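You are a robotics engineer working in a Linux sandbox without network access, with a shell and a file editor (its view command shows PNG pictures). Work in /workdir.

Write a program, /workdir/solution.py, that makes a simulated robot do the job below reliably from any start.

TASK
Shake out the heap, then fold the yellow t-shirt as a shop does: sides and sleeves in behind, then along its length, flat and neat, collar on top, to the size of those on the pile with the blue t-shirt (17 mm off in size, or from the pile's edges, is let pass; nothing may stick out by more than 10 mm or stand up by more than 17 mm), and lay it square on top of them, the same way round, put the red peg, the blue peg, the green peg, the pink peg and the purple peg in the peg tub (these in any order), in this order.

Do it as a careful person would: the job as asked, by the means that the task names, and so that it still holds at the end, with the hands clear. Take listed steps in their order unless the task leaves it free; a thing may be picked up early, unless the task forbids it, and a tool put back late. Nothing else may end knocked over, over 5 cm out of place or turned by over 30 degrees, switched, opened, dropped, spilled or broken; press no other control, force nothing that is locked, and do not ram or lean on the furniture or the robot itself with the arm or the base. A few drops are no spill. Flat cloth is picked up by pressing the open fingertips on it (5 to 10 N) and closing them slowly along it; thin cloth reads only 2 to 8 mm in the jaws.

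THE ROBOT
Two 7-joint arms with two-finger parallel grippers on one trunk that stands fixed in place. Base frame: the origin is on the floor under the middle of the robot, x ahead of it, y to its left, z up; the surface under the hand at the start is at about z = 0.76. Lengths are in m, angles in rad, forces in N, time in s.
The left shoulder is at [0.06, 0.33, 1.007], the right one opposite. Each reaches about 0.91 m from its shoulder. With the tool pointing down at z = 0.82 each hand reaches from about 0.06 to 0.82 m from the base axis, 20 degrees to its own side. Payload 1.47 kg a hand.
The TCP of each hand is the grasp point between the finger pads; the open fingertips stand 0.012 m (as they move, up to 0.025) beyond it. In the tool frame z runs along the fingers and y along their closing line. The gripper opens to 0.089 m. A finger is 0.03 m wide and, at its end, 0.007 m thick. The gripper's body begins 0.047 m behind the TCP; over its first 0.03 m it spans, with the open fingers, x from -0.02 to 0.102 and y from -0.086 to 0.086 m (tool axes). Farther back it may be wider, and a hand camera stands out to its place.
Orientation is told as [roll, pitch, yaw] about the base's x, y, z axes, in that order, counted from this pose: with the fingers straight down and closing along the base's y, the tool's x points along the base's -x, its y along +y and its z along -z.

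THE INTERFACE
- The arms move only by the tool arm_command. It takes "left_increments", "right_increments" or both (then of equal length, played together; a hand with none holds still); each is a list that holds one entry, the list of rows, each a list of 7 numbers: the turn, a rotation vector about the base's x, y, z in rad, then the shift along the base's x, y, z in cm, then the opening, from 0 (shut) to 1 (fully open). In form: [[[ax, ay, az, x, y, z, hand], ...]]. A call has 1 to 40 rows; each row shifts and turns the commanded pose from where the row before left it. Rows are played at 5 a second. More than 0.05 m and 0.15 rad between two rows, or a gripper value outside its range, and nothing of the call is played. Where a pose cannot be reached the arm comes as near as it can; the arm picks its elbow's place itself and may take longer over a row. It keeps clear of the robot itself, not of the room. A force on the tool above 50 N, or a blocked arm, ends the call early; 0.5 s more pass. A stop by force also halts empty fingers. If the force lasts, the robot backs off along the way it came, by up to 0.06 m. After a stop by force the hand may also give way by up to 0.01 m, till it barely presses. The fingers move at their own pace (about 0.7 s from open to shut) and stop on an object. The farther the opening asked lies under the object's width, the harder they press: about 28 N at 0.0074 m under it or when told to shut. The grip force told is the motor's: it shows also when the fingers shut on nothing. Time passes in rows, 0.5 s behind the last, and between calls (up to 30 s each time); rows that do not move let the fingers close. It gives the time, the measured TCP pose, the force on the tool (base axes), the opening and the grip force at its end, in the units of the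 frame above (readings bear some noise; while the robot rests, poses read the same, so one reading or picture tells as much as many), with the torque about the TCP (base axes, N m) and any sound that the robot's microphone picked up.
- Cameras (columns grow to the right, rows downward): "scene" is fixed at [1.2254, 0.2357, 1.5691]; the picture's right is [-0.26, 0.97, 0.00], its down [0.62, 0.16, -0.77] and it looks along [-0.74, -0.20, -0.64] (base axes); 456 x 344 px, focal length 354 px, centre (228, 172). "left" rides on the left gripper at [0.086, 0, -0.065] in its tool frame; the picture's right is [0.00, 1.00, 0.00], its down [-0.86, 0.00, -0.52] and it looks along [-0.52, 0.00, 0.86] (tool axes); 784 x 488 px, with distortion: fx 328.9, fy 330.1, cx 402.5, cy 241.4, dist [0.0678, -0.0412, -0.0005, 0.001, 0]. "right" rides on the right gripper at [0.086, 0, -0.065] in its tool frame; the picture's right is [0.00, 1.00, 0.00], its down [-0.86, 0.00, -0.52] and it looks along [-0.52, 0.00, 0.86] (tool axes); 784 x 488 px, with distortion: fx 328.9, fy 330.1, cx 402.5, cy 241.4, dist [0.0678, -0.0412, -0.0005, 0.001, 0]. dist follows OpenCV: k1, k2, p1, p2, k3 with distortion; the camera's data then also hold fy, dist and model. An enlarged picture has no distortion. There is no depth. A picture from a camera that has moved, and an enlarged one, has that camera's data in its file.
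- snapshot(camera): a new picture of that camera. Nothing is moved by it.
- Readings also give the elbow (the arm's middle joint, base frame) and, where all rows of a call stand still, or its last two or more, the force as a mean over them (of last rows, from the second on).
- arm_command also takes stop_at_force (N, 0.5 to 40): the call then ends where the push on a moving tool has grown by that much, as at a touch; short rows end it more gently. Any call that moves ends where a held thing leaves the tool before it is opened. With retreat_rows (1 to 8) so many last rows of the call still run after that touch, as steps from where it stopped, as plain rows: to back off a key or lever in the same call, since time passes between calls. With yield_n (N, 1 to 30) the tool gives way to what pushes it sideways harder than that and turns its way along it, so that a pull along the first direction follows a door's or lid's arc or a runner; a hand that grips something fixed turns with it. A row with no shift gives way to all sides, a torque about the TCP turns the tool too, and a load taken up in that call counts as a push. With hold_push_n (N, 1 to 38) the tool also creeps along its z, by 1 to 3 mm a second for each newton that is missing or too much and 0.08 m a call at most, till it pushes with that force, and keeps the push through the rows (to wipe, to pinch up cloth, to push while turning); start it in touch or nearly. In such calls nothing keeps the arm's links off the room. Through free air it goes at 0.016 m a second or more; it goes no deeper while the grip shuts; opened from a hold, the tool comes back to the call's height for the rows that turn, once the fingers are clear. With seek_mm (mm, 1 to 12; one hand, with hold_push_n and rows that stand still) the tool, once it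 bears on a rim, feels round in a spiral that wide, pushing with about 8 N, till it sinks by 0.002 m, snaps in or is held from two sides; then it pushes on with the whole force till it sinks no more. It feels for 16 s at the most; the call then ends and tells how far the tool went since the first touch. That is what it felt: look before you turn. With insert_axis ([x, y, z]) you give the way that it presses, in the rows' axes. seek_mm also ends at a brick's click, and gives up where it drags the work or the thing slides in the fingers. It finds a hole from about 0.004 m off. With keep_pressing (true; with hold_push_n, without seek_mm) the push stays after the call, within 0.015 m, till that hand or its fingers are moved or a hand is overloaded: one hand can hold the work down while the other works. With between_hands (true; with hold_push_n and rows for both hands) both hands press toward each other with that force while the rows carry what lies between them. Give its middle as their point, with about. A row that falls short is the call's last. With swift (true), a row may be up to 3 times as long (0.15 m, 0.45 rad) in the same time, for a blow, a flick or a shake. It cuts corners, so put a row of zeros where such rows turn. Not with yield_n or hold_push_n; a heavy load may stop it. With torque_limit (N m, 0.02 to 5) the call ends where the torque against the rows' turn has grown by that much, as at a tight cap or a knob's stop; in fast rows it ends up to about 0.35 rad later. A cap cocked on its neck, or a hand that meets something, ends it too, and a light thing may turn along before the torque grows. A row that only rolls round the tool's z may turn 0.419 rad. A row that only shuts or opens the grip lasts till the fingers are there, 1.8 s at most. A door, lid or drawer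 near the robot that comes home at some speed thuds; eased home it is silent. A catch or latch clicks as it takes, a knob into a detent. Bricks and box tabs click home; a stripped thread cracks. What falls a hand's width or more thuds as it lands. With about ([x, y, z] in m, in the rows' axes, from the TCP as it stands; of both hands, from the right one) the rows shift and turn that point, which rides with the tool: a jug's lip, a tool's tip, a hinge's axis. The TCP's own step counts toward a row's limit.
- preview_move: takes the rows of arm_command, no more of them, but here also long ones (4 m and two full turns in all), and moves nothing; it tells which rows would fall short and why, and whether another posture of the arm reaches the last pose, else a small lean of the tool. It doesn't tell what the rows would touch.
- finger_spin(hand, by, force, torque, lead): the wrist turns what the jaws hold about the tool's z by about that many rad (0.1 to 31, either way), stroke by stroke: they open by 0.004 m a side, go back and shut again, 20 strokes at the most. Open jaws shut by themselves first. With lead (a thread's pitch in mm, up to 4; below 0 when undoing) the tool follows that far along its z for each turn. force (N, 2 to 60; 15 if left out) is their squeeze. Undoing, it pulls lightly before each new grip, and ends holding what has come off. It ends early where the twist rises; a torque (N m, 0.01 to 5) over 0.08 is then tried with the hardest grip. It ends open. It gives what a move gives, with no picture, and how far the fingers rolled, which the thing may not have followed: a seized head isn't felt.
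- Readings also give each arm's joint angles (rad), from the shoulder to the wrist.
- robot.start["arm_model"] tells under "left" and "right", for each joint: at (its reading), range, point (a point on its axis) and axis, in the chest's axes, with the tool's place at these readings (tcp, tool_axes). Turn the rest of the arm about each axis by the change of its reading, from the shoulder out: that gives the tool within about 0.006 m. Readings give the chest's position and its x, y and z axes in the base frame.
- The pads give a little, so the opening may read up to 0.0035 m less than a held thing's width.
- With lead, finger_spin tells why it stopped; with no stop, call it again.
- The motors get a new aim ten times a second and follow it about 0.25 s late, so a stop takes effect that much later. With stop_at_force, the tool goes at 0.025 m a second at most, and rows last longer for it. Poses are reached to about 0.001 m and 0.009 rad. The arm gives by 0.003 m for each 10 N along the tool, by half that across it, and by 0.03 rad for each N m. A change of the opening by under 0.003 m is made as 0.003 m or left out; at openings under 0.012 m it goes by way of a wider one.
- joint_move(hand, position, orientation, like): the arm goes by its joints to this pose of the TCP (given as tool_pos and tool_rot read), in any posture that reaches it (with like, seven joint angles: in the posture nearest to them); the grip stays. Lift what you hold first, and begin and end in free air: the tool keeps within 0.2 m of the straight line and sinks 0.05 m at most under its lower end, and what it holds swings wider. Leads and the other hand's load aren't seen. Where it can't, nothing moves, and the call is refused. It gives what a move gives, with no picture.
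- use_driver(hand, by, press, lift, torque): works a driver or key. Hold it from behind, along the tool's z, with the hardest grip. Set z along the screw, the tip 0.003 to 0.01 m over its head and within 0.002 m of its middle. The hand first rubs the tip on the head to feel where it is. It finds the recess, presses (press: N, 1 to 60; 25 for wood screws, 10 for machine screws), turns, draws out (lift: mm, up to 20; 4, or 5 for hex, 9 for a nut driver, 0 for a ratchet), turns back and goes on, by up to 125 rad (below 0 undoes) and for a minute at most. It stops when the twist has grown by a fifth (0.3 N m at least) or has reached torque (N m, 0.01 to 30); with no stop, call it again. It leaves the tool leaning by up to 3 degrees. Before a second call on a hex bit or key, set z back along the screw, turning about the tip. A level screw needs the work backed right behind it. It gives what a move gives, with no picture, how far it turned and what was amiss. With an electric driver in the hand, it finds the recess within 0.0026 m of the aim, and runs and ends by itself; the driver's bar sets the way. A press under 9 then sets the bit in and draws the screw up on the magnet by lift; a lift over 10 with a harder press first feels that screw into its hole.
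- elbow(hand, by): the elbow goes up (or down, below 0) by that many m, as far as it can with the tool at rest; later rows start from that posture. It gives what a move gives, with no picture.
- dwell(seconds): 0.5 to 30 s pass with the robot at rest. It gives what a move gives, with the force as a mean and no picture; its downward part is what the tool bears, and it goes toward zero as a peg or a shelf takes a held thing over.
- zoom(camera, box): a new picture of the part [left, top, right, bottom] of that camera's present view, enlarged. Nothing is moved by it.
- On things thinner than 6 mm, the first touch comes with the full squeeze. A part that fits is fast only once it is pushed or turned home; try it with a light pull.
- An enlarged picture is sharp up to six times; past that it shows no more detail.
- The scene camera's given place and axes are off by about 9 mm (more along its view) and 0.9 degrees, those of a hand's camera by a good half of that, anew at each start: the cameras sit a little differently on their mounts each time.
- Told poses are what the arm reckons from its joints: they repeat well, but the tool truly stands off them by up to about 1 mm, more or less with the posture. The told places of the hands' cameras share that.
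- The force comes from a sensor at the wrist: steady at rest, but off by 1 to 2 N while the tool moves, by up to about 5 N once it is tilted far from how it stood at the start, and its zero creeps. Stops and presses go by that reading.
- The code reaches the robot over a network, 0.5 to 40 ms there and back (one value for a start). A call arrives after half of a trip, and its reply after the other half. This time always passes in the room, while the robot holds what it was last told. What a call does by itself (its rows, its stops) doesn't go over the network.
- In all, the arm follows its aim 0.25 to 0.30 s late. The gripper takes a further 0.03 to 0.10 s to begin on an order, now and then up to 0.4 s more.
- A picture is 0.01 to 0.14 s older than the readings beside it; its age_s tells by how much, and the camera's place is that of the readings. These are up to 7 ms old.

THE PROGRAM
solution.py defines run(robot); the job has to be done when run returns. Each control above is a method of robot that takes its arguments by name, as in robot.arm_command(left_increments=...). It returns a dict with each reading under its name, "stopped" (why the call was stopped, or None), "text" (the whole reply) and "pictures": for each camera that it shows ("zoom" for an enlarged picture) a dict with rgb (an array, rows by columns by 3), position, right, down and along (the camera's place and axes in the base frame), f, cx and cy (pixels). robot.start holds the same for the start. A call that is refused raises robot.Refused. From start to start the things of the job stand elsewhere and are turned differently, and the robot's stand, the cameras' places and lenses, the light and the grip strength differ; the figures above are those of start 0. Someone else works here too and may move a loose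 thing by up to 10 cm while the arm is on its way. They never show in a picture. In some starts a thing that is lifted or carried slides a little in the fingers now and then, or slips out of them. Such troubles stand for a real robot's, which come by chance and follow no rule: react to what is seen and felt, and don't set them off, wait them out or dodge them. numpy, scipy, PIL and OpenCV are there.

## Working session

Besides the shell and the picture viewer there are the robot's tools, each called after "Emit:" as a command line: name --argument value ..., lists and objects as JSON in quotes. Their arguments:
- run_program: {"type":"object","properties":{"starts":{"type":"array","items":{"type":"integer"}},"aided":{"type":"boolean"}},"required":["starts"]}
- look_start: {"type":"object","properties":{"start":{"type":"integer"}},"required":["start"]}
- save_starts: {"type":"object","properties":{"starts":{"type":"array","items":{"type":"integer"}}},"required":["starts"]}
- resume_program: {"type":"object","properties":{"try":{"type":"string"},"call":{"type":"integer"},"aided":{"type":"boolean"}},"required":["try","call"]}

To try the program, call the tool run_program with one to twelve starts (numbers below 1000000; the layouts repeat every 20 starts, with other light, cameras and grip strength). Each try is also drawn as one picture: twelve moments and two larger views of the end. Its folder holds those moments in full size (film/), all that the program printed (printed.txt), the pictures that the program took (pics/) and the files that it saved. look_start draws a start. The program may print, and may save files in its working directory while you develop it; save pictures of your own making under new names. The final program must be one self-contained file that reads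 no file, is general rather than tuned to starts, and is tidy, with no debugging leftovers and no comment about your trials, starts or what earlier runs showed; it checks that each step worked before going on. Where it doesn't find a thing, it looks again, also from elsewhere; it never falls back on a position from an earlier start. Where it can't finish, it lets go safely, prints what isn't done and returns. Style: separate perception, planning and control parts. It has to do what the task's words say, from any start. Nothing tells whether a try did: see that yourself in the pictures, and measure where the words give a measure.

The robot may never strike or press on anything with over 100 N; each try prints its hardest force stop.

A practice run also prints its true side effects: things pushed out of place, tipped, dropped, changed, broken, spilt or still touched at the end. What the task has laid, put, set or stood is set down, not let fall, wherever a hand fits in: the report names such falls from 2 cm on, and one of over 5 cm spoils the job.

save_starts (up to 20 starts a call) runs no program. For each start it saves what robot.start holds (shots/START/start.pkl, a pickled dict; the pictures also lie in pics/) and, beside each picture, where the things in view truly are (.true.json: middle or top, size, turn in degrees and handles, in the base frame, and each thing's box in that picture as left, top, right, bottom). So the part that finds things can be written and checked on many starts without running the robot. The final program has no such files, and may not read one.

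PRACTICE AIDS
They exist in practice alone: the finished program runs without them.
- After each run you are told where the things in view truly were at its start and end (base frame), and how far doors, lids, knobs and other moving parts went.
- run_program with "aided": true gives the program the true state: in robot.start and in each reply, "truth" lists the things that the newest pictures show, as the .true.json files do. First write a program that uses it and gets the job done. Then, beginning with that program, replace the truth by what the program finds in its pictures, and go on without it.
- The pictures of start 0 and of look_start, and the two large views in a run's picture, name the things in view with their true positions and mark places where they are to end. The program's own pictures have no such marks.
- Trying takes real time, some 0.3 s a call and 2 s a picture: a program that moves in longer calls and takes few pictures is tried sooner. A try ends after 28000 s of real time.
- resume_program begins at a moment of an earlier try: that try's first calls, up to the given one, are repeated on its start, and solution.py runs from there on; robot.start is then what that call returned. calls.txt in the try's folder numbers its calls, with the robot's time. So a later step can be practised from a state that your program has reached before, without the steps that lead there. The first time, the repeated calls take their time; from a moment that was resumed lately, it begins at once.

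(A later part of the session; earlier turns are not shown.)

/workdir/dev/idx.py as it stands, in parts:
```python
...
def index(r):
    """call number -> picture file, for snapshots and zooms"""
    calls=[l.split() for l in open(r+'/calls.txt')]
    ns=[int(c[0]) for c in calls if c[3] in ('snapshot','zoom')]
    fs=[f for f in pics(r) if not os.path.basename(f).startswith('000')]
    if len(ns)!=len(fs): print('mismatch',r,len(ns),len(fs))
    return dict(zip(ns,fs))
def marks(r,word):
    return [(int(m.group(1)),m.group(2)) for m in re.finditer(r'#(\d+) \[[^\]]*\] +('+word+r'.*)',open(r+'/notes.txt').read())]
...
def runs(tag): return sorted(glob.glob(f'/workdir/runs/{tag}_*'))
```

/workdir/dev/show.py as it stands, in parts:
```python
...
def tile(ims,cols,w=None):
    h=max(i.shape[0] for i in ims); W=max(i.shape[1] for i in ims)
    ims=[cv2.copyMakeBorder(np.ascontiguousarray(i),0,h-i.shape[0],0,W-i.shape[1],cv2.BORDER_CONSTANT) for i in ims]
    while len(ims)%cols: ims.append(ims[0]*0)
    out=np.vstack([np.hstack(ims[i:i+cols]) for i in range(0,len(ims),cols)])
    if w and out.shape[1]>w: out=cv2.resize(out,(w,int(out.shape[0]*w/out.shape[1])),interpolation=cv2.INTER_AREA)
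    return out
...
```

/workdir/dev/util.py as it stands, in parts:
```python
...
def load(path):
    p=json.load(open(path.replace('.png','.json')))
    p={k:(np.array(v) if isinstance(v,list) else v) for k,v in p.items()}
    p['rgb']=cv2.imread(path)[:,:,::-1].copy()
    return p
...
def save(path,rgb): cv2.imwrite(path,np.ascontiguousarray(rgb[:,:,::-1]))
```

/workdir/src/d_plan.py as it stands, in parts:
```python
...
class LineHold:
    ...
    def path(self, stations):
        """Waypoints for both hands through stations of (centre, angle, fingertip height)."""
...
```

View /tmp/a.png

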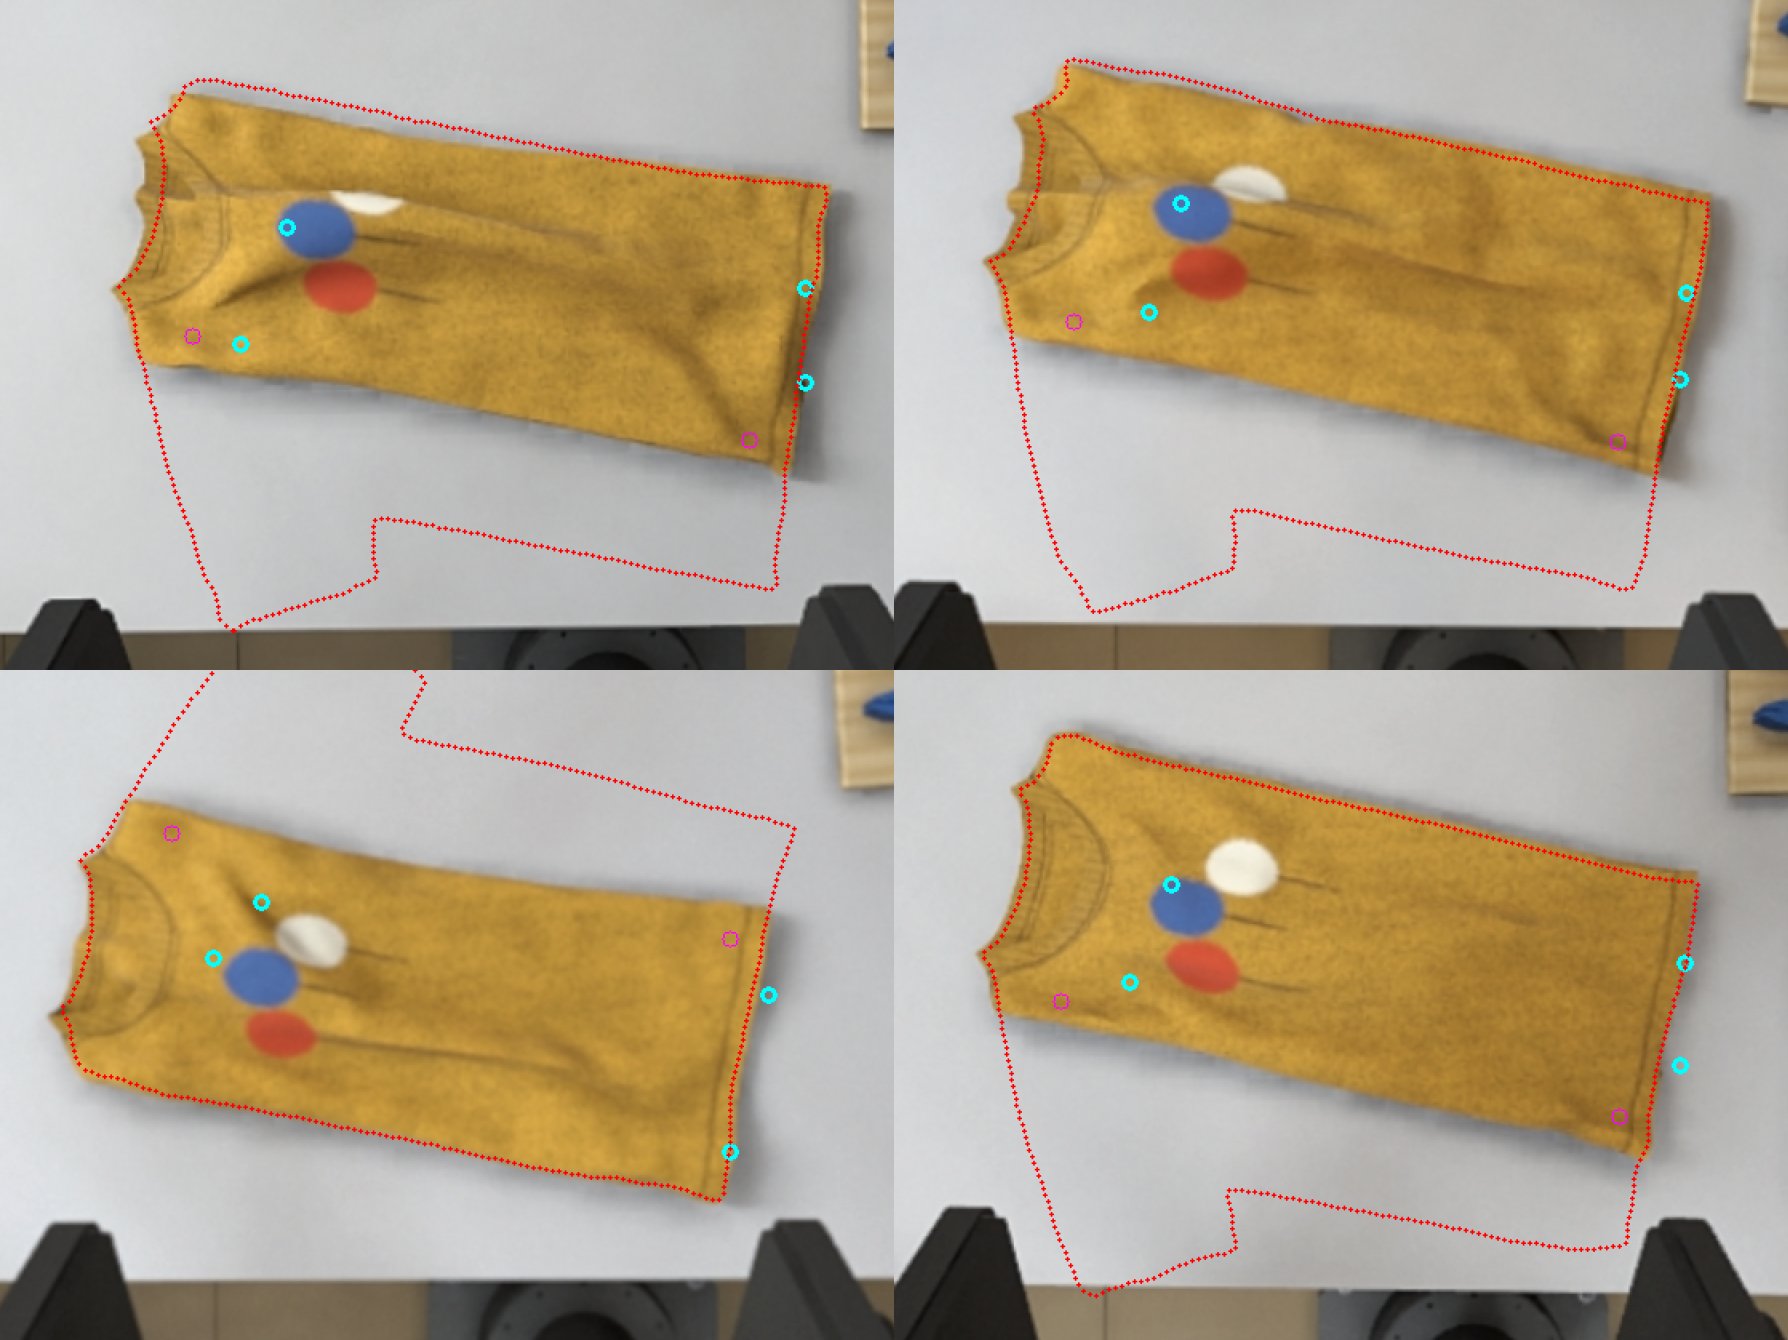

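```bash
cd /workdir; cat dev/mock.py dev/kin.py dev/t_mock.py; grep -B3 -A3 "58 N" runs/017_start124/notes.txt | cut -c1-260 | head -12
```

```text
import sys,pickle,copy,os; sys.path.insert(0,'/workdir'); sys.path.insert(0,'/workdir/dev')
import numpy as np, cv2
from scipy.spatial.transform import Rotation as Rot
from util import load, project
from kin import K,R0
class Refused(Exception): pass
def segdist(a,b,c,d):
    t=np.linspace(0,1,12)[:,None]; P=a+(b-a)*t; Q=c+(d-c)*t
    return np.linalg.norm(P[:,None]-Q[None],axis=2).min()
def capsules(h,q):
    t,R,P,A=K[h].fk(q); z=R[:,2]; x=R[:,0]; y=R[:,1]
    top=t-0.247*z
    return [('upper',P[1],P[3],0.06),('fore1',P[3],P[5]+0.22*A[4]*np.sign((P[3]-P[5])@A[4]),0.055),('fore',P[5]+0.22*A[4]*np.sign((P[3]-P[5])@A[4]),P[5],0.05),('wrist',P[5],top,0.045),('body',top,t-0.09*z,0.04),('palm',t-0.08*z+0.03*y,t-0.08*z-0.03*y,0.035),('cam',t-0.15*z+0.03*x,t-0.075*z+0.085*x,0.022),('fing',t-0.05*z,t+0.01*z,0.018)]
class Mock:
    Refused=Refused
    def __init__(s,start=0,tex='runs/003_start0/pics/029_left.png',err=np.zeros(6),verbose=False):
        s.start=pickle.load(open(f'/workdir/shots/{start}/start.pkl','rb')); s.d={k:v for k,v in s.start.items() if k not in('pictures','arm_model')}
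        s.tex=load('/workdir/'+tex); s.err=err; s.v=verbose; s.n=0
        s.p={h:np.array(s.d[h+'_tool_pos']) for h in K}; s.R={h:Rot.from_euler('xyz',s.d[h+'_tool_rot']).as_matrix()@R0 for h in K}
        s.q={h:np.array(s.d[h+'_joint angles']) for h in K}; s.g={h:1.0 for h in K}; s.t=0; s.rays=None
    def out(s):
        s.n+=1
        for h in K:
            s.d[h+'_tool_pos']=list(s.p[h]); s.d[h+'_tool_rot']=list(Rot.from_matrix(s.R[h]@R0).as_euler('xyz')); s.d[h+'_joint angles']=list(s.q[h])
            s.d[h+'_finger_gap']=max(0.003,s.g[h]*0.089)
        s.d.update(time=s.t,stopped=None,text='',pictures={}); return dict(s.d)
    def arm_command(s,swift=False,**k):
        rows={h:k[h+'_increments'][0] for h in K if h+'_increments' in k}; n=len(next(iter(rows.values()))); assert all(len(r)==n for r in rows.values()) and n<=40
        worst={}; near=(1,)
        for i in range(n):
            for h,r in rows.items():
                r=np.array(r[i]); m=3 if swift else 1
                assert np.linalg.norm(r[:3])<=0.15*m and np.linalg.norm(r[3:6])<=5*m and 0<=r[6]<=1,(h,i,r)
                s.p[h]=s.p[h]+r[3:6]/100; s.R[h]=Rot.from_rotvec(r[:3]).as_matrix()@s.R[h]; s.g[h]=r[6]
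                q=s.q[h].copy(); q[2]*=0.9
                s.q[h],e=K[h].ik(s.p[h],s.R[h],q,25)
                if e>0.004: worst[h]=f'{i} {e:.3f} {s.p[h].round(2)} {s.q[h].round(1)}'
            near=min(near,min((segdist(a[1],a[2],b[1],b[2])-a[3]-b[3],a[0],b[0],i) for a in capsules('left',s.q['left']) for b in capsules('right',s.q['right'])))
        s.t+=n*0.2+0.5
        if worst: print(f'#{s.n+1} IK',worst)
        if near[0]<0.02: print(f'#{s.n+1} NEAR {near[0]:.3f}',*near[1:])
        if s.v: print(f'#{s.n+1} {s.t:.1f}',*[f'{h[0]} {s.p[h].round(3)} {s.q[h].round(1)}' for h in rows])
        return s.out()
    def elbow(s,hand,by):
        for _ in range(20):
            q=s.q[hand].copy(); q[2]*=0.7; s.q[hand],e=K[hand].ik(s.p[hand],s.R[hand],q)
        s.t+=1; return s.out()
    def joint_move(s,hand,position,orientation,like):
        s.p[hand]=np.array(position); s.R[hand]=Rot.from_euler('xyz',orientation).as_matrix()@R0; s.q[hand],e=K[hand].ik(s.p[hand],s.R[hand],like); s.t+=3
        if s.v: print('jm',s.q[hand].round(2),e)
        return s.out()
    def dwell(s,seconds): s.t+=seconds; return s.out()
    def snapshot(s,camera):
        o=s.out(); pic=dict(s.start['pictures'][camera])
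        if camera!='scene':
            R=s.R[camera]; A=R@np.array([[0,1,0],[-0.857,0,-0.515],[-0.515,0,0.857]]).T; A=Rot.from_matrix(A).as_matrix(); c=s.p[camera]+R@[0.086,0,-0.065]
            pic.update(position=c,right=A[:,0],down=A[:,1],along=A[:,2])
            H,W=pic['rgb'].shape[:2]; uv=np.dstack(np.meshgrid(np.arange(W)+.5,np.arange(H)+.5)).reshape(-1,1,2)
            n=cv2.undistortPoints(uv,np.array([[pic['f'],0,pic['cx']],[0,pic['fy'],pic['cy']],[0,0,1]]),np.array(pic['dist'])).reshape(H,W,2)
            c2=c+A@s.err[:3]; A2=A@Rot.from_rotvec(s.err[3:]).as_matrix()
            d=np.dstack([n,np.ones((H,W))])@A2.T; P=c2+d*((0.76-c2[2])/np.minimum(d[...,2],-1e-3))[...,None]
            m=project(s.tex,P).astype(np.float32)-0.5; im=cv2.remap(s.tex['rgb'],m[...,0],m[...,1],cv2.INTER_LINEAR)
            if camera=='right' and s.g['left']==0 and s.p['left'][2]>1.3:
                im[:]=(180,165,160); t=s.p['left']; a=A[:,0]*0.07
                cv2.fillPoly(im,[project(pic,np.array([t-[0,0,0.3]+a,t-[0,0,0.48],t-[0,0,0.3]-a])).astype(np.int32)],(200,140,50))
            pic['rgb']=im
        o['pictures']={camera:pic}; return o
if __name__=='__main__':
    import solution
    os.chdir('/tmp'); open('notes.txt','w')
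    m=Mock(int(sys.argv[1]),*sys.argv[2:3],err=np.array([0.003,-0.004,0.002,0.006,-0.005,0.004]),verbose='V' in os.environ); solution.run(m)
    print(*[l for l in open('notes.txt') if '   . ' not in l],sep='')
import numpy as np, pickle
from scipy.spatial.transform import Rotation as Rot
R0=np.diag([-1.0,1,-1])
def rot(roll=0,pitch=0,yaw=0): return Rot.from_euler('xyz',[roll,pitch,yaw],degrees=True).as_matrix()@R0
def rod(a,t):
    K=np.array([[0,-a[2],a[1]],[a[2],0,-a[0]],[-a[1],a[0],0]])
    return np.eye(3)+np.sin(t)*K+(1-np.cos(t))*K@K
class Kin:
    def __init__(s,m,chest):
        s.q0=np.array(m['at']); s.rng=np.array(m['range']); s.pt=np.array(m['point'])+chest
        s.ax=np.array(m['axis']); s.ax/=np.linalg.norm(s.ax,axis=1)[:,None]
        s.tcp=np.array(m['tcp'])+chest; s.R=Rot.from_matrix(np.array(m['tool_axes']).T).as_matrix()
    def fk(s,q):
        R=np.eye(3); t=np.zeros(3); P=[];A=[]
        for i in range(7):
            P.append(R@s.pt[i]+t); A.append(R@s.ax[i])
            r=rod(s.ax[i],q[i]-s.q0[i]); t=R@(s.pt[i]-r@s.pt[i])+t; R=R@r
        return R@s.tcp+t,R@s.R,np.array(P),np.array(A)
    def ik(s,p,R,q,it=60):
        q=np.array(q,float)
        for _ in range(it):
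            t,Rt,P,A=s.fk(q)
            e=np.r_[p-t,0.3*Rot.from_matrix(R@Rt.T).as_rotvec()]
            if np.linalg.norm(e)<2e-4: break
            J=np.vstack([np.cross(A,t-P).T,0.3*A.T])
            dq=J.T@np.linalg.solve(J@J.T+1e-3*np.eye(6),e)
            dq*=min(1,0.4/np.abs(dq).max())
            q=np.clip(q+dq,s.rng[:,0],s.rng[:,1])
        return q,np.linalg.norm(e)
d=pickle.load(open('/workdir/shots/0/start.pkl','rb'))
K={h:Kin(d['arm_model'][h],np.array(d['chest position'])) for h in ('left','right')}
import sys; sys.path.insert(0,'/workdir/dev'); sys.path.insert(0,'/workdir')
from mock import *
from t_collar import *
os.chdir('/tmp'); open('notes.txt','w')
V='V' in os.environ
m=Mock(0,tex='runs/014_start100/pics/017_right.png',verbose=V); m.zoom=lambda **k: m.out()
arms=S.Arms(m); look=S.Lookout(arms); look.edge=0.3; look.limit=-0.038; look.pile_level=0.791
arms.white['right']=S.vec(180,174,168); arms.white['scene']=S.vec(190,180,175)
look.stand_clear(); job=S.ShirtJob(arms,look); print(job.size[1:])
def tr(name,f):
    print('==',name)
    try: look.stand_clear()
    except S.Trouble as e: print(e)
    t=m.t
    try: f()
    except S.Trouble as e: print('TROUBLE',e)
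job.steps=['x']
for f,folds in (('014_start100/pics/078',0),('014_start117/pics/049',0),('009_start0/pics/094',0),('014_start110/pics/050',0),('015_start100/pics/066',0),('015_start100/pics/077',1),('016_start100/pics/091',2)):
    job.folds=folds; c=cloth_of(f'/workdir/runs/{f}_left.png'); tr(f,lambda: job.advance(c))
for at in (1,-1):
  for fw in (1,-1):
    lay=S.plan_lay(0.3,-0.038,at,fw,0.305,90-12*at); print(at,fw)
    c=lay.end-0.078*lay.way; up=at*S.heading(lay.angle)
    e={'left':lay.end-0.17*lay.way+0.18*S.heading(lay.angle),'right':lay.end-0.17*lay.way-0.18*S.heading(lay.angle)}
    col=S.Collar(S.Frame(c+0.23*up,-up),0,0,0)
    x=0.46 if fw<0 else 0.57
    tr('fold1',lambda: job.fold_first_side({'left':S.vec(x,0.36),'right':S.vec(x,0.0)},S.vec(fw,0),col))
    tr('fold2',lambda: job.fold_second_side(e,-lay.way))
    tr('stack',lambda: job.stack({'left':c+0.073*S.normal(up),'right':c-0.073*S.normal(up)}))
    print([ (h,round(np.degrees(S.norm(p.pose[3:6]))),round(np.degrees(p.pose[6]))) for h,p in S.LineHold({'left':c+0.073*S.normal(up),'right':c-0.073*S.normal(up)},S.vec(0.36,-0.22),90).pinches(0.05).items()])

#73 [158s r1017]    T right {'centre': [0.49, 0.211, 0.768], 'corners': [[0.357, 0.01, 0.764], [0.527, -0.031, 0.769], [0.611, 0.37, 0.766], [0.445, 0.412, 0.773]], 'top_z': 0.789, 'own_corners': [[0.421, -0.002, 0.762], [0.483, -0.025, 0.762], [0.497, 0.315, 
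#73 [158s r1017] PILE [ 0.4411 -0.2015] 3.5876 0.2185 0.1803 0.7982
#74 [162s r1026]    . arm l [425 229 800] g50.0 F[-0.3, 1.2, -1.4] q[ 0.6 -0.1 -0.3  2.8 -0.   0.1  0.1] r [564 181 789] g50.0 F[0.6, -1.5, -1.0] q[ 0.5  1.1  0.6  1.  -0.6  1.1  1.2]
#74 [162s r1026]    STOP stopped in row 13 (left hand): the force on the tool passed its limit at 58 N (the readings are from after the stop) (hand on the other arm); the commanded pose is now the measured one
#74 [162s r1026] TROUBLE stopped in row 13 (left hand): the force on the tool passed its limit at 58 N (the readings are from after the stop) (hand on the other arm); the commanded pose is now the measured one
#75 [163s r1032]    . arm l [425 228 801] g50.0 F[0.2, 0.1, -0.2] q[ 0.6 -0.1 -0.3  2.8 -0.1  0.1  0.1] r [561 183 790] g50.0 F[0.0, 0.1, 0.1] q[ 0.5  1.1  0.5  1.  -0.6  1.1  1.2]
#76 [166s r1039]    . arm l [ 399  181 1159] g88.8 F[0.2, 0.2, -0.1] q[ 0.5 -0.7  0.1  2.3 -0.2  1.1  0.6] r [ 399 -220 1159] g88.8 F[0.1, -0.6, -0.9] q[ 0.1 -0.8  0.2  2.3  0.   1.1  0.3]
#77 [166s r1041]    T left {'centre': [0.492, 0.21, 0.768], 'corners': [[0.357, 0.009, 0.765], [0.54, -0.03, 0.767], [0.614, 0.367, 0.765], [0.45, 0.41, 0.774]], 'top_z': 0.788, 'own_corners': [[0.422, 0.0, 0.762], [0.494, -0.024, 0.762], [0.498, 0.313, 0.766]
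```

```bash
cd /workdir; cat > /tmp/v.py <<'E'
import sys; sys.path.insert(0,'/workdir')
from dev.states import *
ims=[]
for n in (120,133,127):
    r=f'/workdir/runs/017_start{n}'
    k=[m for m,_ in marks(r,'gaps ')][0]
    im=load(index(r)[k+1])['rgb'][0:200,20:420]
    ims.append(cv2.resize(im,None,fx=2.3,fy=2.3,interpolation=cv2.INTER_CUBIC))
save('/tmp/a.png',tile(ims,2,1900))
E
rm -f /tmp/a.png; python3 /tmp/v.py
```

```text
(no output)
```

View /tmp/a.png

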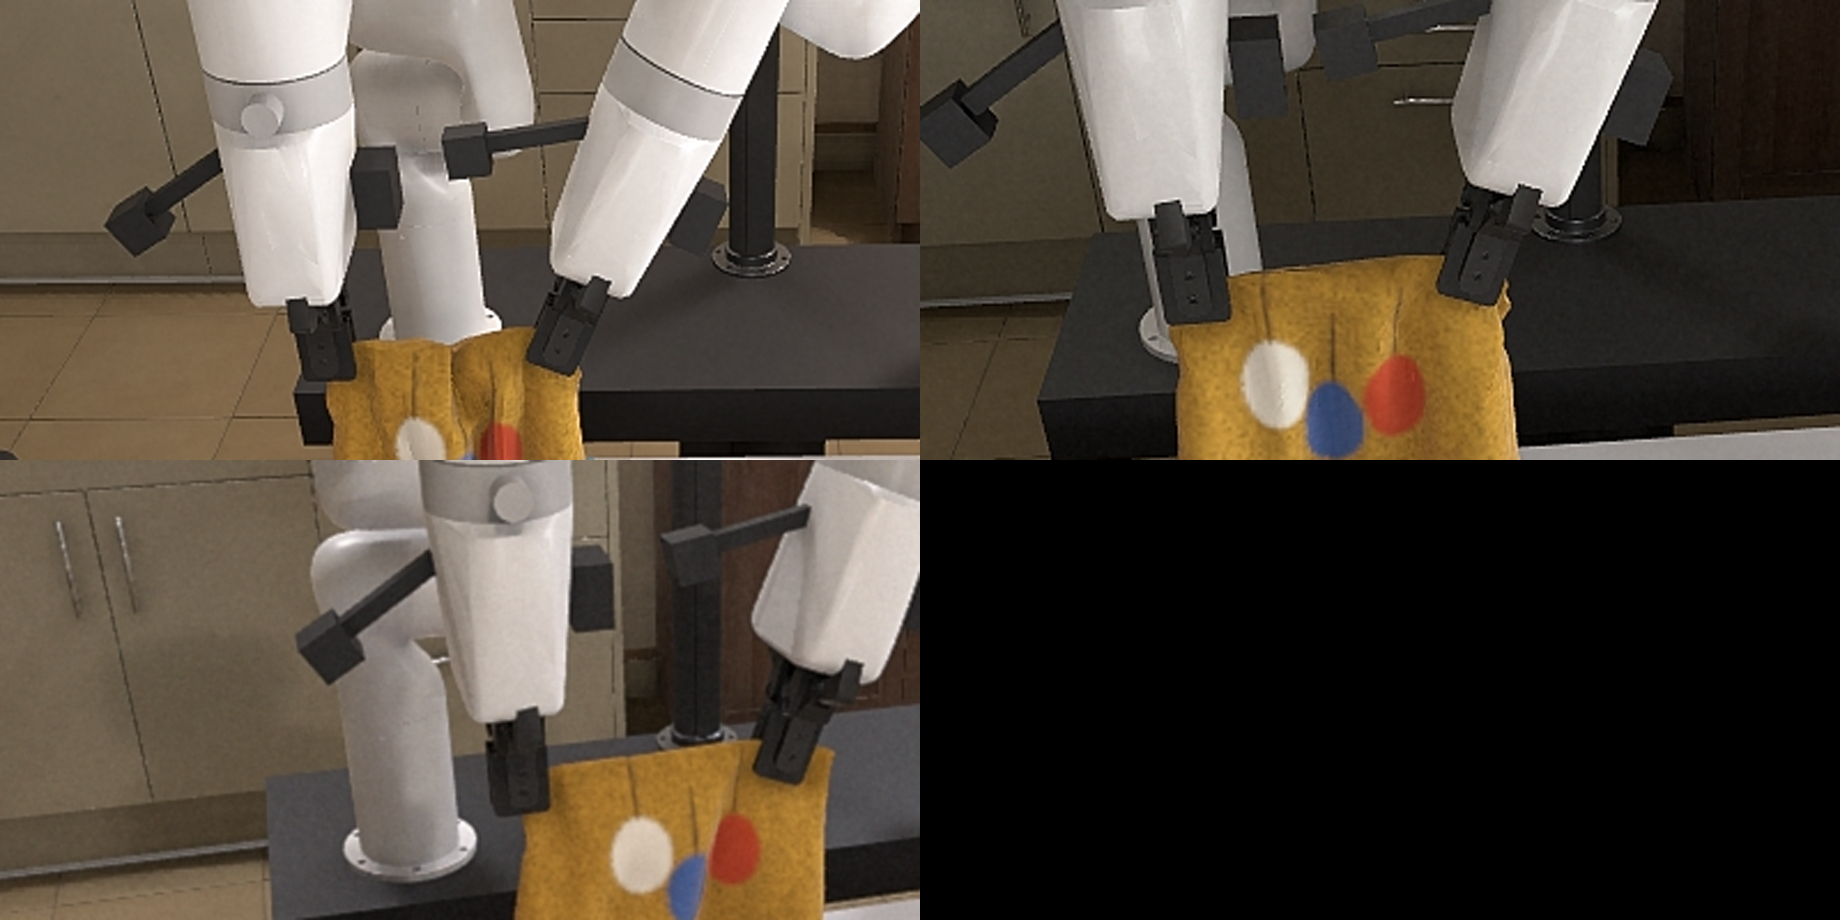

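```bash
cd /workdir; cat > /tmp/v.py <<'E'
import sys; sys.path.insert(0,'/workdir')
from dev.states import *
ims=[]
for r in runs('017'):
    for n,t in marks(r,'TROUBLE the (?:hanging|right hand missed)'):
        ix=index(r); ks=[k for k in sorted(ix) if k<=n][-2:]
        ims+=[lab(raw(ix[k],470),f'                 {r[-3:]} #{k}') for k in ks]
        print(r[-3:],[l.strip()[:170] for l in open(r+'/notes.txt') if re.match(r'#(%d|%d|%d) '%(n-3,n-2,n-1),l) and ' T ' not in l][-2:])
save('/tmp/a.png',tile(ims,4,1900))
E
rm -f /tmp/a.png; python3 /tmp/v.py; grep -h "low end" runs/017*/notes.txt | awk '{print $(NF-2)}' | sort -n | awk '{a[NR]=$1} END{print a[1],a[3],a[int(NR/2)],a[NR-2],a[NR],NR}'; awk '/#44 /,/#71 /' runs/017_start127/notes.txt | grep -v " T " | cut -c1-200 | tail -22
```

```text
122 ['#279 [656s r4176]    . arm l [ 444  250 1440] g3.9 F[-1.1, 0.2, -0.6] q[ 0.2 -0.7  0.   1.8  0.   0.9  0. ] r [ 440   36 1017] g88.8 F[0.0, 0.0, 3.0] q[ 0.1  0.4  0.2  2.', '#281 [659s r4190]    . arm l [ 444  250 1440] g3.9 F[-1.3, 0.4, -0.8] q[ 0.2 -0.7  0.   1.8  0.   0.9  0. ] r [ 344   73 1018] g88.8 F[0.2, 0.0, 2.9] q[ 0.5  0.1  0.5  2.']
122 ['#332 [782s r4866]    . arm l [ 444  250 1440] g4.4 F[-1.4, 0.2, -0.5] q[ 0.4 -0.7 -0.1  1.8 -0.2  0.9  0.1] r [ 328   74 1114] g88.3 F[0.2, -0.3, 3.4] q[ 0.4 -0.4  0.4  2', '#334 [784s r4881]    . arm l [ 445  250 1440] g4.4 F[-1.3, 0.2, -0.7] q[ 0.4 -0.7 -0.1  1.8 -0.2  0.9  0.1] r [440  36 920] g88.3 F[0.4, -0.2, 3.3] q[ 0.2  0.7  0.1  2.2 ']
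124 ['#130 [320s r2268]    . arm l [ 439  252 1115] g4.3 F[0.3, -0.1, -0.8] q[ 0.5 -0.6 -0.2  2.2 -0.2  1.1  0.1] r [ 541 -245 1154] g88.8 F[-0.3, -1.0, -0.1] q[-0.2 -0.4  0.2 ', '#131 [324s r2308]    . arm l [ 442  251 1440] g4.3 F[0.3, 0.1, -1.0] q[ 0.5 -0.7 -0.1  1.8 -0.3  1.   0.2] r [ 324   74 1115] g88.8 F[-0.5, 0.2, 0.6] q[ 0.4 -0.4  0.5  2.']
124 ['#211 [522s r3627]    . arm l [ 441  250 1440] g4.1 F[0.5, 0.1, -1.1] q[ 0.7 -0.7 -0.2  1.8 -0.5  1.   0.3] r [437  37 964] g88.8 F[-0.5, 0.6, 1.4] q[ 0.1  0.6  0.2  2.3 -', '#213 [524s r3645]    . arm l [ 441  250 1440] g4.1 F[0.4, 0.1, -1.3] q[ 0.7 -0.7 -0.2  1.8 -0.5  1.   0.3] r [341  73 963] g88.8 F[-0.4, -0.2, 0.3] q[ 0.5  0.4  0.5  2.8 ']
126 ['#155 [354s r2426]    . arm l [ 439  251 1116] g5.1 F[-0.2, -0.1, -0.7] q[ 0.3 -0.6 -0.1  2.2 -0.1  1.1  0.1] r [ 541 -246 1154] g88.8 F[0.3, -0.1, -0.4] q[-0.2 -0.4  0.2 ', '#156 [358s r2468]    . arm l [ 442  250 1441] g5.1 F[-1.4, -0.1, 0.2] q[ 0.3 -0.7 -0.   1.8 -0.1  0.9  0.1] r [ 326   74 1116] g88.8 F[-0.1, 0.1, -0.9] q[ 0.3 -0.4  0.5  ']
126 ['#347 [860s r5026]    . arm l [ 442  250 1439] g4.8 F[-1.2, -0.2, -0.4] q[ 0.6 -0.7 -0.2  1.8 -0.3  1.   0.2] r [ 326   74 1114] g88.8 F[0.0, -0.1, -0.7] q[ 0.4 -0.4  0.4 ', '#349 [863s r5042]    . arm l [ 442  250 1439] g4.8 F[-1.3, -0.3, -0.2] q[ 0.6 -0.7 -0.2  1.8 -0.3  1.   0.2] r [438  36 963] g88.8 F[0.1, 0.0, -0.3] q[ 0.2  0.5  0.1  2.3']
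127 ['#63 [118s r759]    . arm l [ 442  250 1440] g4.7 F[-0.2, -0.4, -1.0] q[ 0.4 -0.7 -0.1  1.8 -0.2  0.9  0.1] r [ 462  155 1067] g88.9 F[0.1, 0.0, 0.4] q[ 0.5  0.4  0.4  2.3', '#64 [120s r768]    . arm l [ 442  250 1440] g4.7 F[0.0, -0.4, -1.0] q[ 0.4 -0.7 -0.1  1.8 -0.2  0.9  0.1] r [ 462  155 1067] g0.0 F[0.0, -0.1, 0.2] q[ 0.5  0.4  0.4  2.3 ']
133 ['#87 [191s r1196]    . arm l [ 442  251 1439] g3.6 F[-0.2, 0.0, -0.7] q[ 0.3 -0.7 -0.   1.8 -0.1  0.9  0.1] r [ 326   74 1114] g88.3 F[0.6, 0.0, 0.1] q[ 0.3 -0.4  0.5  2.8', '#89 [194s r1212]    . arm l [ 442  250 1439] g3.6 F[-0.1, 0.2, -0.4] q[ 0.3 -0.7 -0.   1.8 -0.1  0.9  0.1] r [438  37 914] g88.3 F[0.5, 0.0, -0.2] q[ 0.1  0.7  0.2  2.2 -']
-0.0218 -0.0175 0.0003 0.0217 0.0227 111
#47 [85s r485]    . arm l [523 239 788] g49.5 F[-0.2, 0.0, 0.3] q[ 0.4  0.3 -0.2  2.2  0.1  0.6 -0.1] r [ 542 -245 1155] g88.9 F[-0.4, 0.1, 0.2] q[-0.2 -0.4  0.2  2.7 -0.3 -0.6  0.3]
#48 [95s r586]    . arm l [525 239 788] g5.1 F[-0.1, 1.0, 6.2] q[ 0.4  0.3 -0.2  2.2  0.1  0.6 -0.1] r [ 542 -245 1155] g88.9 F[-0.1, 0.3, 0.1] q[-0.2 -0.4  0.2  2.7 -0.3 -0.6  0.3]
#49 [97s r612]    . arm l [ 439  251 1116] g4.7 F[-0.3, 0.0, -0.4] q[ 0.4 -0.6 -0.1  2.2 -0.1  1.1  0.1] r [ 542 -245 1154] g88.9 F[0.0, 0.0, 0.0] q[-0.2 -0.4  0.2  2.7 -0.3 -0.6  0.3]
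#50 [101s r641]    . arm l [ 442  250 1440] g4.7 F[0.2, -0.1, -1.1] q[ 0.4 -0.7 -0.1  1.8 -0.2  0.9  0.1] r [ 326   74 1114] g88.9 F[0.0, 0.0, 0.1] q[ 0.4 -0.4  0.5  2.8 -0.3 -0.8  0.4]
#52 [104s r660]    . arm l [ 442  250 1440] g4.7 F[-0.1, -0.5, -0.5] q[ 0.4 -0.7 -0.1  1.8 -0.2  0.9  0.1] r [ 438   36 1014] g88.9 F[-0.3, -0.2, -0.1] q[ 0.2  0.4  0.1  2.2 -1.3 -1.2  0.5]
#54 [107s r678]    . arm l [ 442  250 1440] g4.7 F[0.3, -0.4, -0.9] q[ 0.4 -0.7 -0.1  1.8 -0.2  0.9  0.1] r [ 343   72 1014] g88.9 F[0.1, 0.1, 0.5] q[ 0.6  0.1  0.4  2.8 -0.  -1.1 -0. ]
#55 [107s r680] low end [0.4743 0.1658 1.0337] from holder [ 0.0103 -0.0792 -0.3944] miss 0.016 gap 0.0047
#56 [109s r693]    . arm l [ 442  249 1440] g4.7 F[0.1, -0.3, -0.8] q[ 0.4 -0.7 -0.1  1.8 -0.2  0.9  0.1] r [ 474  165 1064] g88.9 F[-0.2, -0.1, 0.1] q[ 0.5  0.4  0.3  2.2 -0.1 -1.  -0.1]
#57 [110s r701]    . arm l [ 442  250 1440] g4.7 F[-0.3, -0.3, -1.0] q[ 0.4 -0.7 -0.1  1.8 -0.2  0.9  0.1] r [ 474  165 1064] g0.0 F[-0.2, 0.1, 0.4] q[ 0.5  0.4  0.3  2.2 -0.1 -1.  -0.1]
#58 [111s r707]    . arm l [ 442  250 1440] g4.7 F[-0.2, -0.2, -0.5] q[ 0.4 -0.7 -0.1  1.8 -0.2  0.9  0.1] r [ 423   92 1064] g88.9 F[-0.2, 0.1, 0.5] q[ 0.5  0.2  0.3  2.6 -0.2 -1.1  0. ]
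#59 [114s r725]    . arm l [ 442  250 1440] g4.7 F[-0.1, -0.2, -0.7] q[ 0.4 -0.7 -0.1  1.8 -0.2  0.9  0.1] r [ 437   36 1013] g88.9 F[0.1, 0.2, 0.4] q[ 0.2  0.4  0.1  2.2 -1.3 -1.2  0.5]
#61 [116s r746]    . arm l [ 442  250 1440] g4.7 F[0.1, -0.2, -0.9] q[ 0.4 -0.7 -0.1  1.8 -0.2  0.9  0.1] r [ 343   73 1014] g88.9 F[0.0, -0.1, -0.2] q[ 0.5  0.1  0.4  2.8 -0.  -1.2 -0. ]
#62 [116s r748] low end [0.4623 0.155  1.0385] from holder [-0.0017 -0.09   -0.3895] miss 0.013 gap 0.0047
#63 [118s r759]    . arm l [ 442  250 1440] g4.7 F[-0.2, -0.4, -1.0] q[ 0.4 -0.7 -0.1  1.8 -0.2  0.9  0.1] r [ 462  155 1067] g88.9 F[0.1, 0.0, 0.4] q[ 0.5  0.4  0.4  2.3 -0.1 -1.  -0.1]
#64 [120s r768]    . arm l [ 442  250 1440] g4.7 F[0.0, -0.4, -1.0] q[ 0.4 -0.7 -0.1  1.8 -0.2  0.9  0.1] r [ 462  155 1067] g0.0 F[0.0, -0.1, 0.2] q[ 0.5  0.4  0.4  2.3 -0.1 -1.  -0.1]
#65 [121s r776]    . arm l [ 442  250 1440] g4.7 F[0.0, -0.3, -0.8] q[ 0.4 -0.7 -0.1  1.8 -0.2  0.9  0.1] r [ 410   81 1067] g88.9 F[-0.2, 0.0, 0.1] q[ 0.4  0.2  0.4  2.6 -0.2 -1.2  0. ]
#65 [121s r776] TROUBLE the right hand missed the low end
#66 [122s r783]    . arm l [ 442  250 1440] g4.7 F[-0.1, -0.4, -0.9] q[ 0.4 -0.7 -0.1  1.8 -0.2  0.9  0.1] r [ 410   81 1067] g49.9 F[-0.2, 0.1, 0.0] q[ 0.4  0.2  0.4  2.6 -0.2 -1.2  0. ]
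#67 [126s r811]    . arm l [ 442  249 1440] g4.7 F[0.0, -0.2, -0.8] q[ 0.4 -0.7 -0.1  1.8 -0.2  1.   0.1] r [ 381 -220 1161] g88.9 F[0.0, 0.2, -0.1] q[ 1.1 -0.9 -0.3  2.3 -0.6  1.3  0.9]
#68 [132s r861]    . arm l [633 193 821] g4.7 F[0.1, 0.0, 0.6] q[ 0.4  0.6 -0.1  1.7  0.1  0.9 -0.1] r [ 381 -220 1161] g88.9 F[-0.3, 0.1, -0.2] q[ 1.1 -0.9 -0.3  2.3 -0.6  1.3  0.9]
#69 [134s r884]    . arm l [632 193 820] g49.1 F[0.2, 0.3, 0.6] q[ 0.4  0.6 -0.1  1.7  0.1  0.9 -0.1] r [ 381 -220 1160] g88.9 F[-0.2, 0.0, 0.0] q[ 1.1 -0.9 -0.3  2.3 -0.6  1.3  0.9]
#70 [136s r899]    . arm l [ 401  193 1160] g88.9 F[-0.1, -0.2, -0.1] q[ 0.4 -0.7  0.   2.3 -0.2  1.1  0.6] r [ 402 -220 1160] g88.9 F[-0.2, -0.1, -0.4] q[ 1.1 -0.9 -0.4  2.3 -0.7  1.3  0.8]
```

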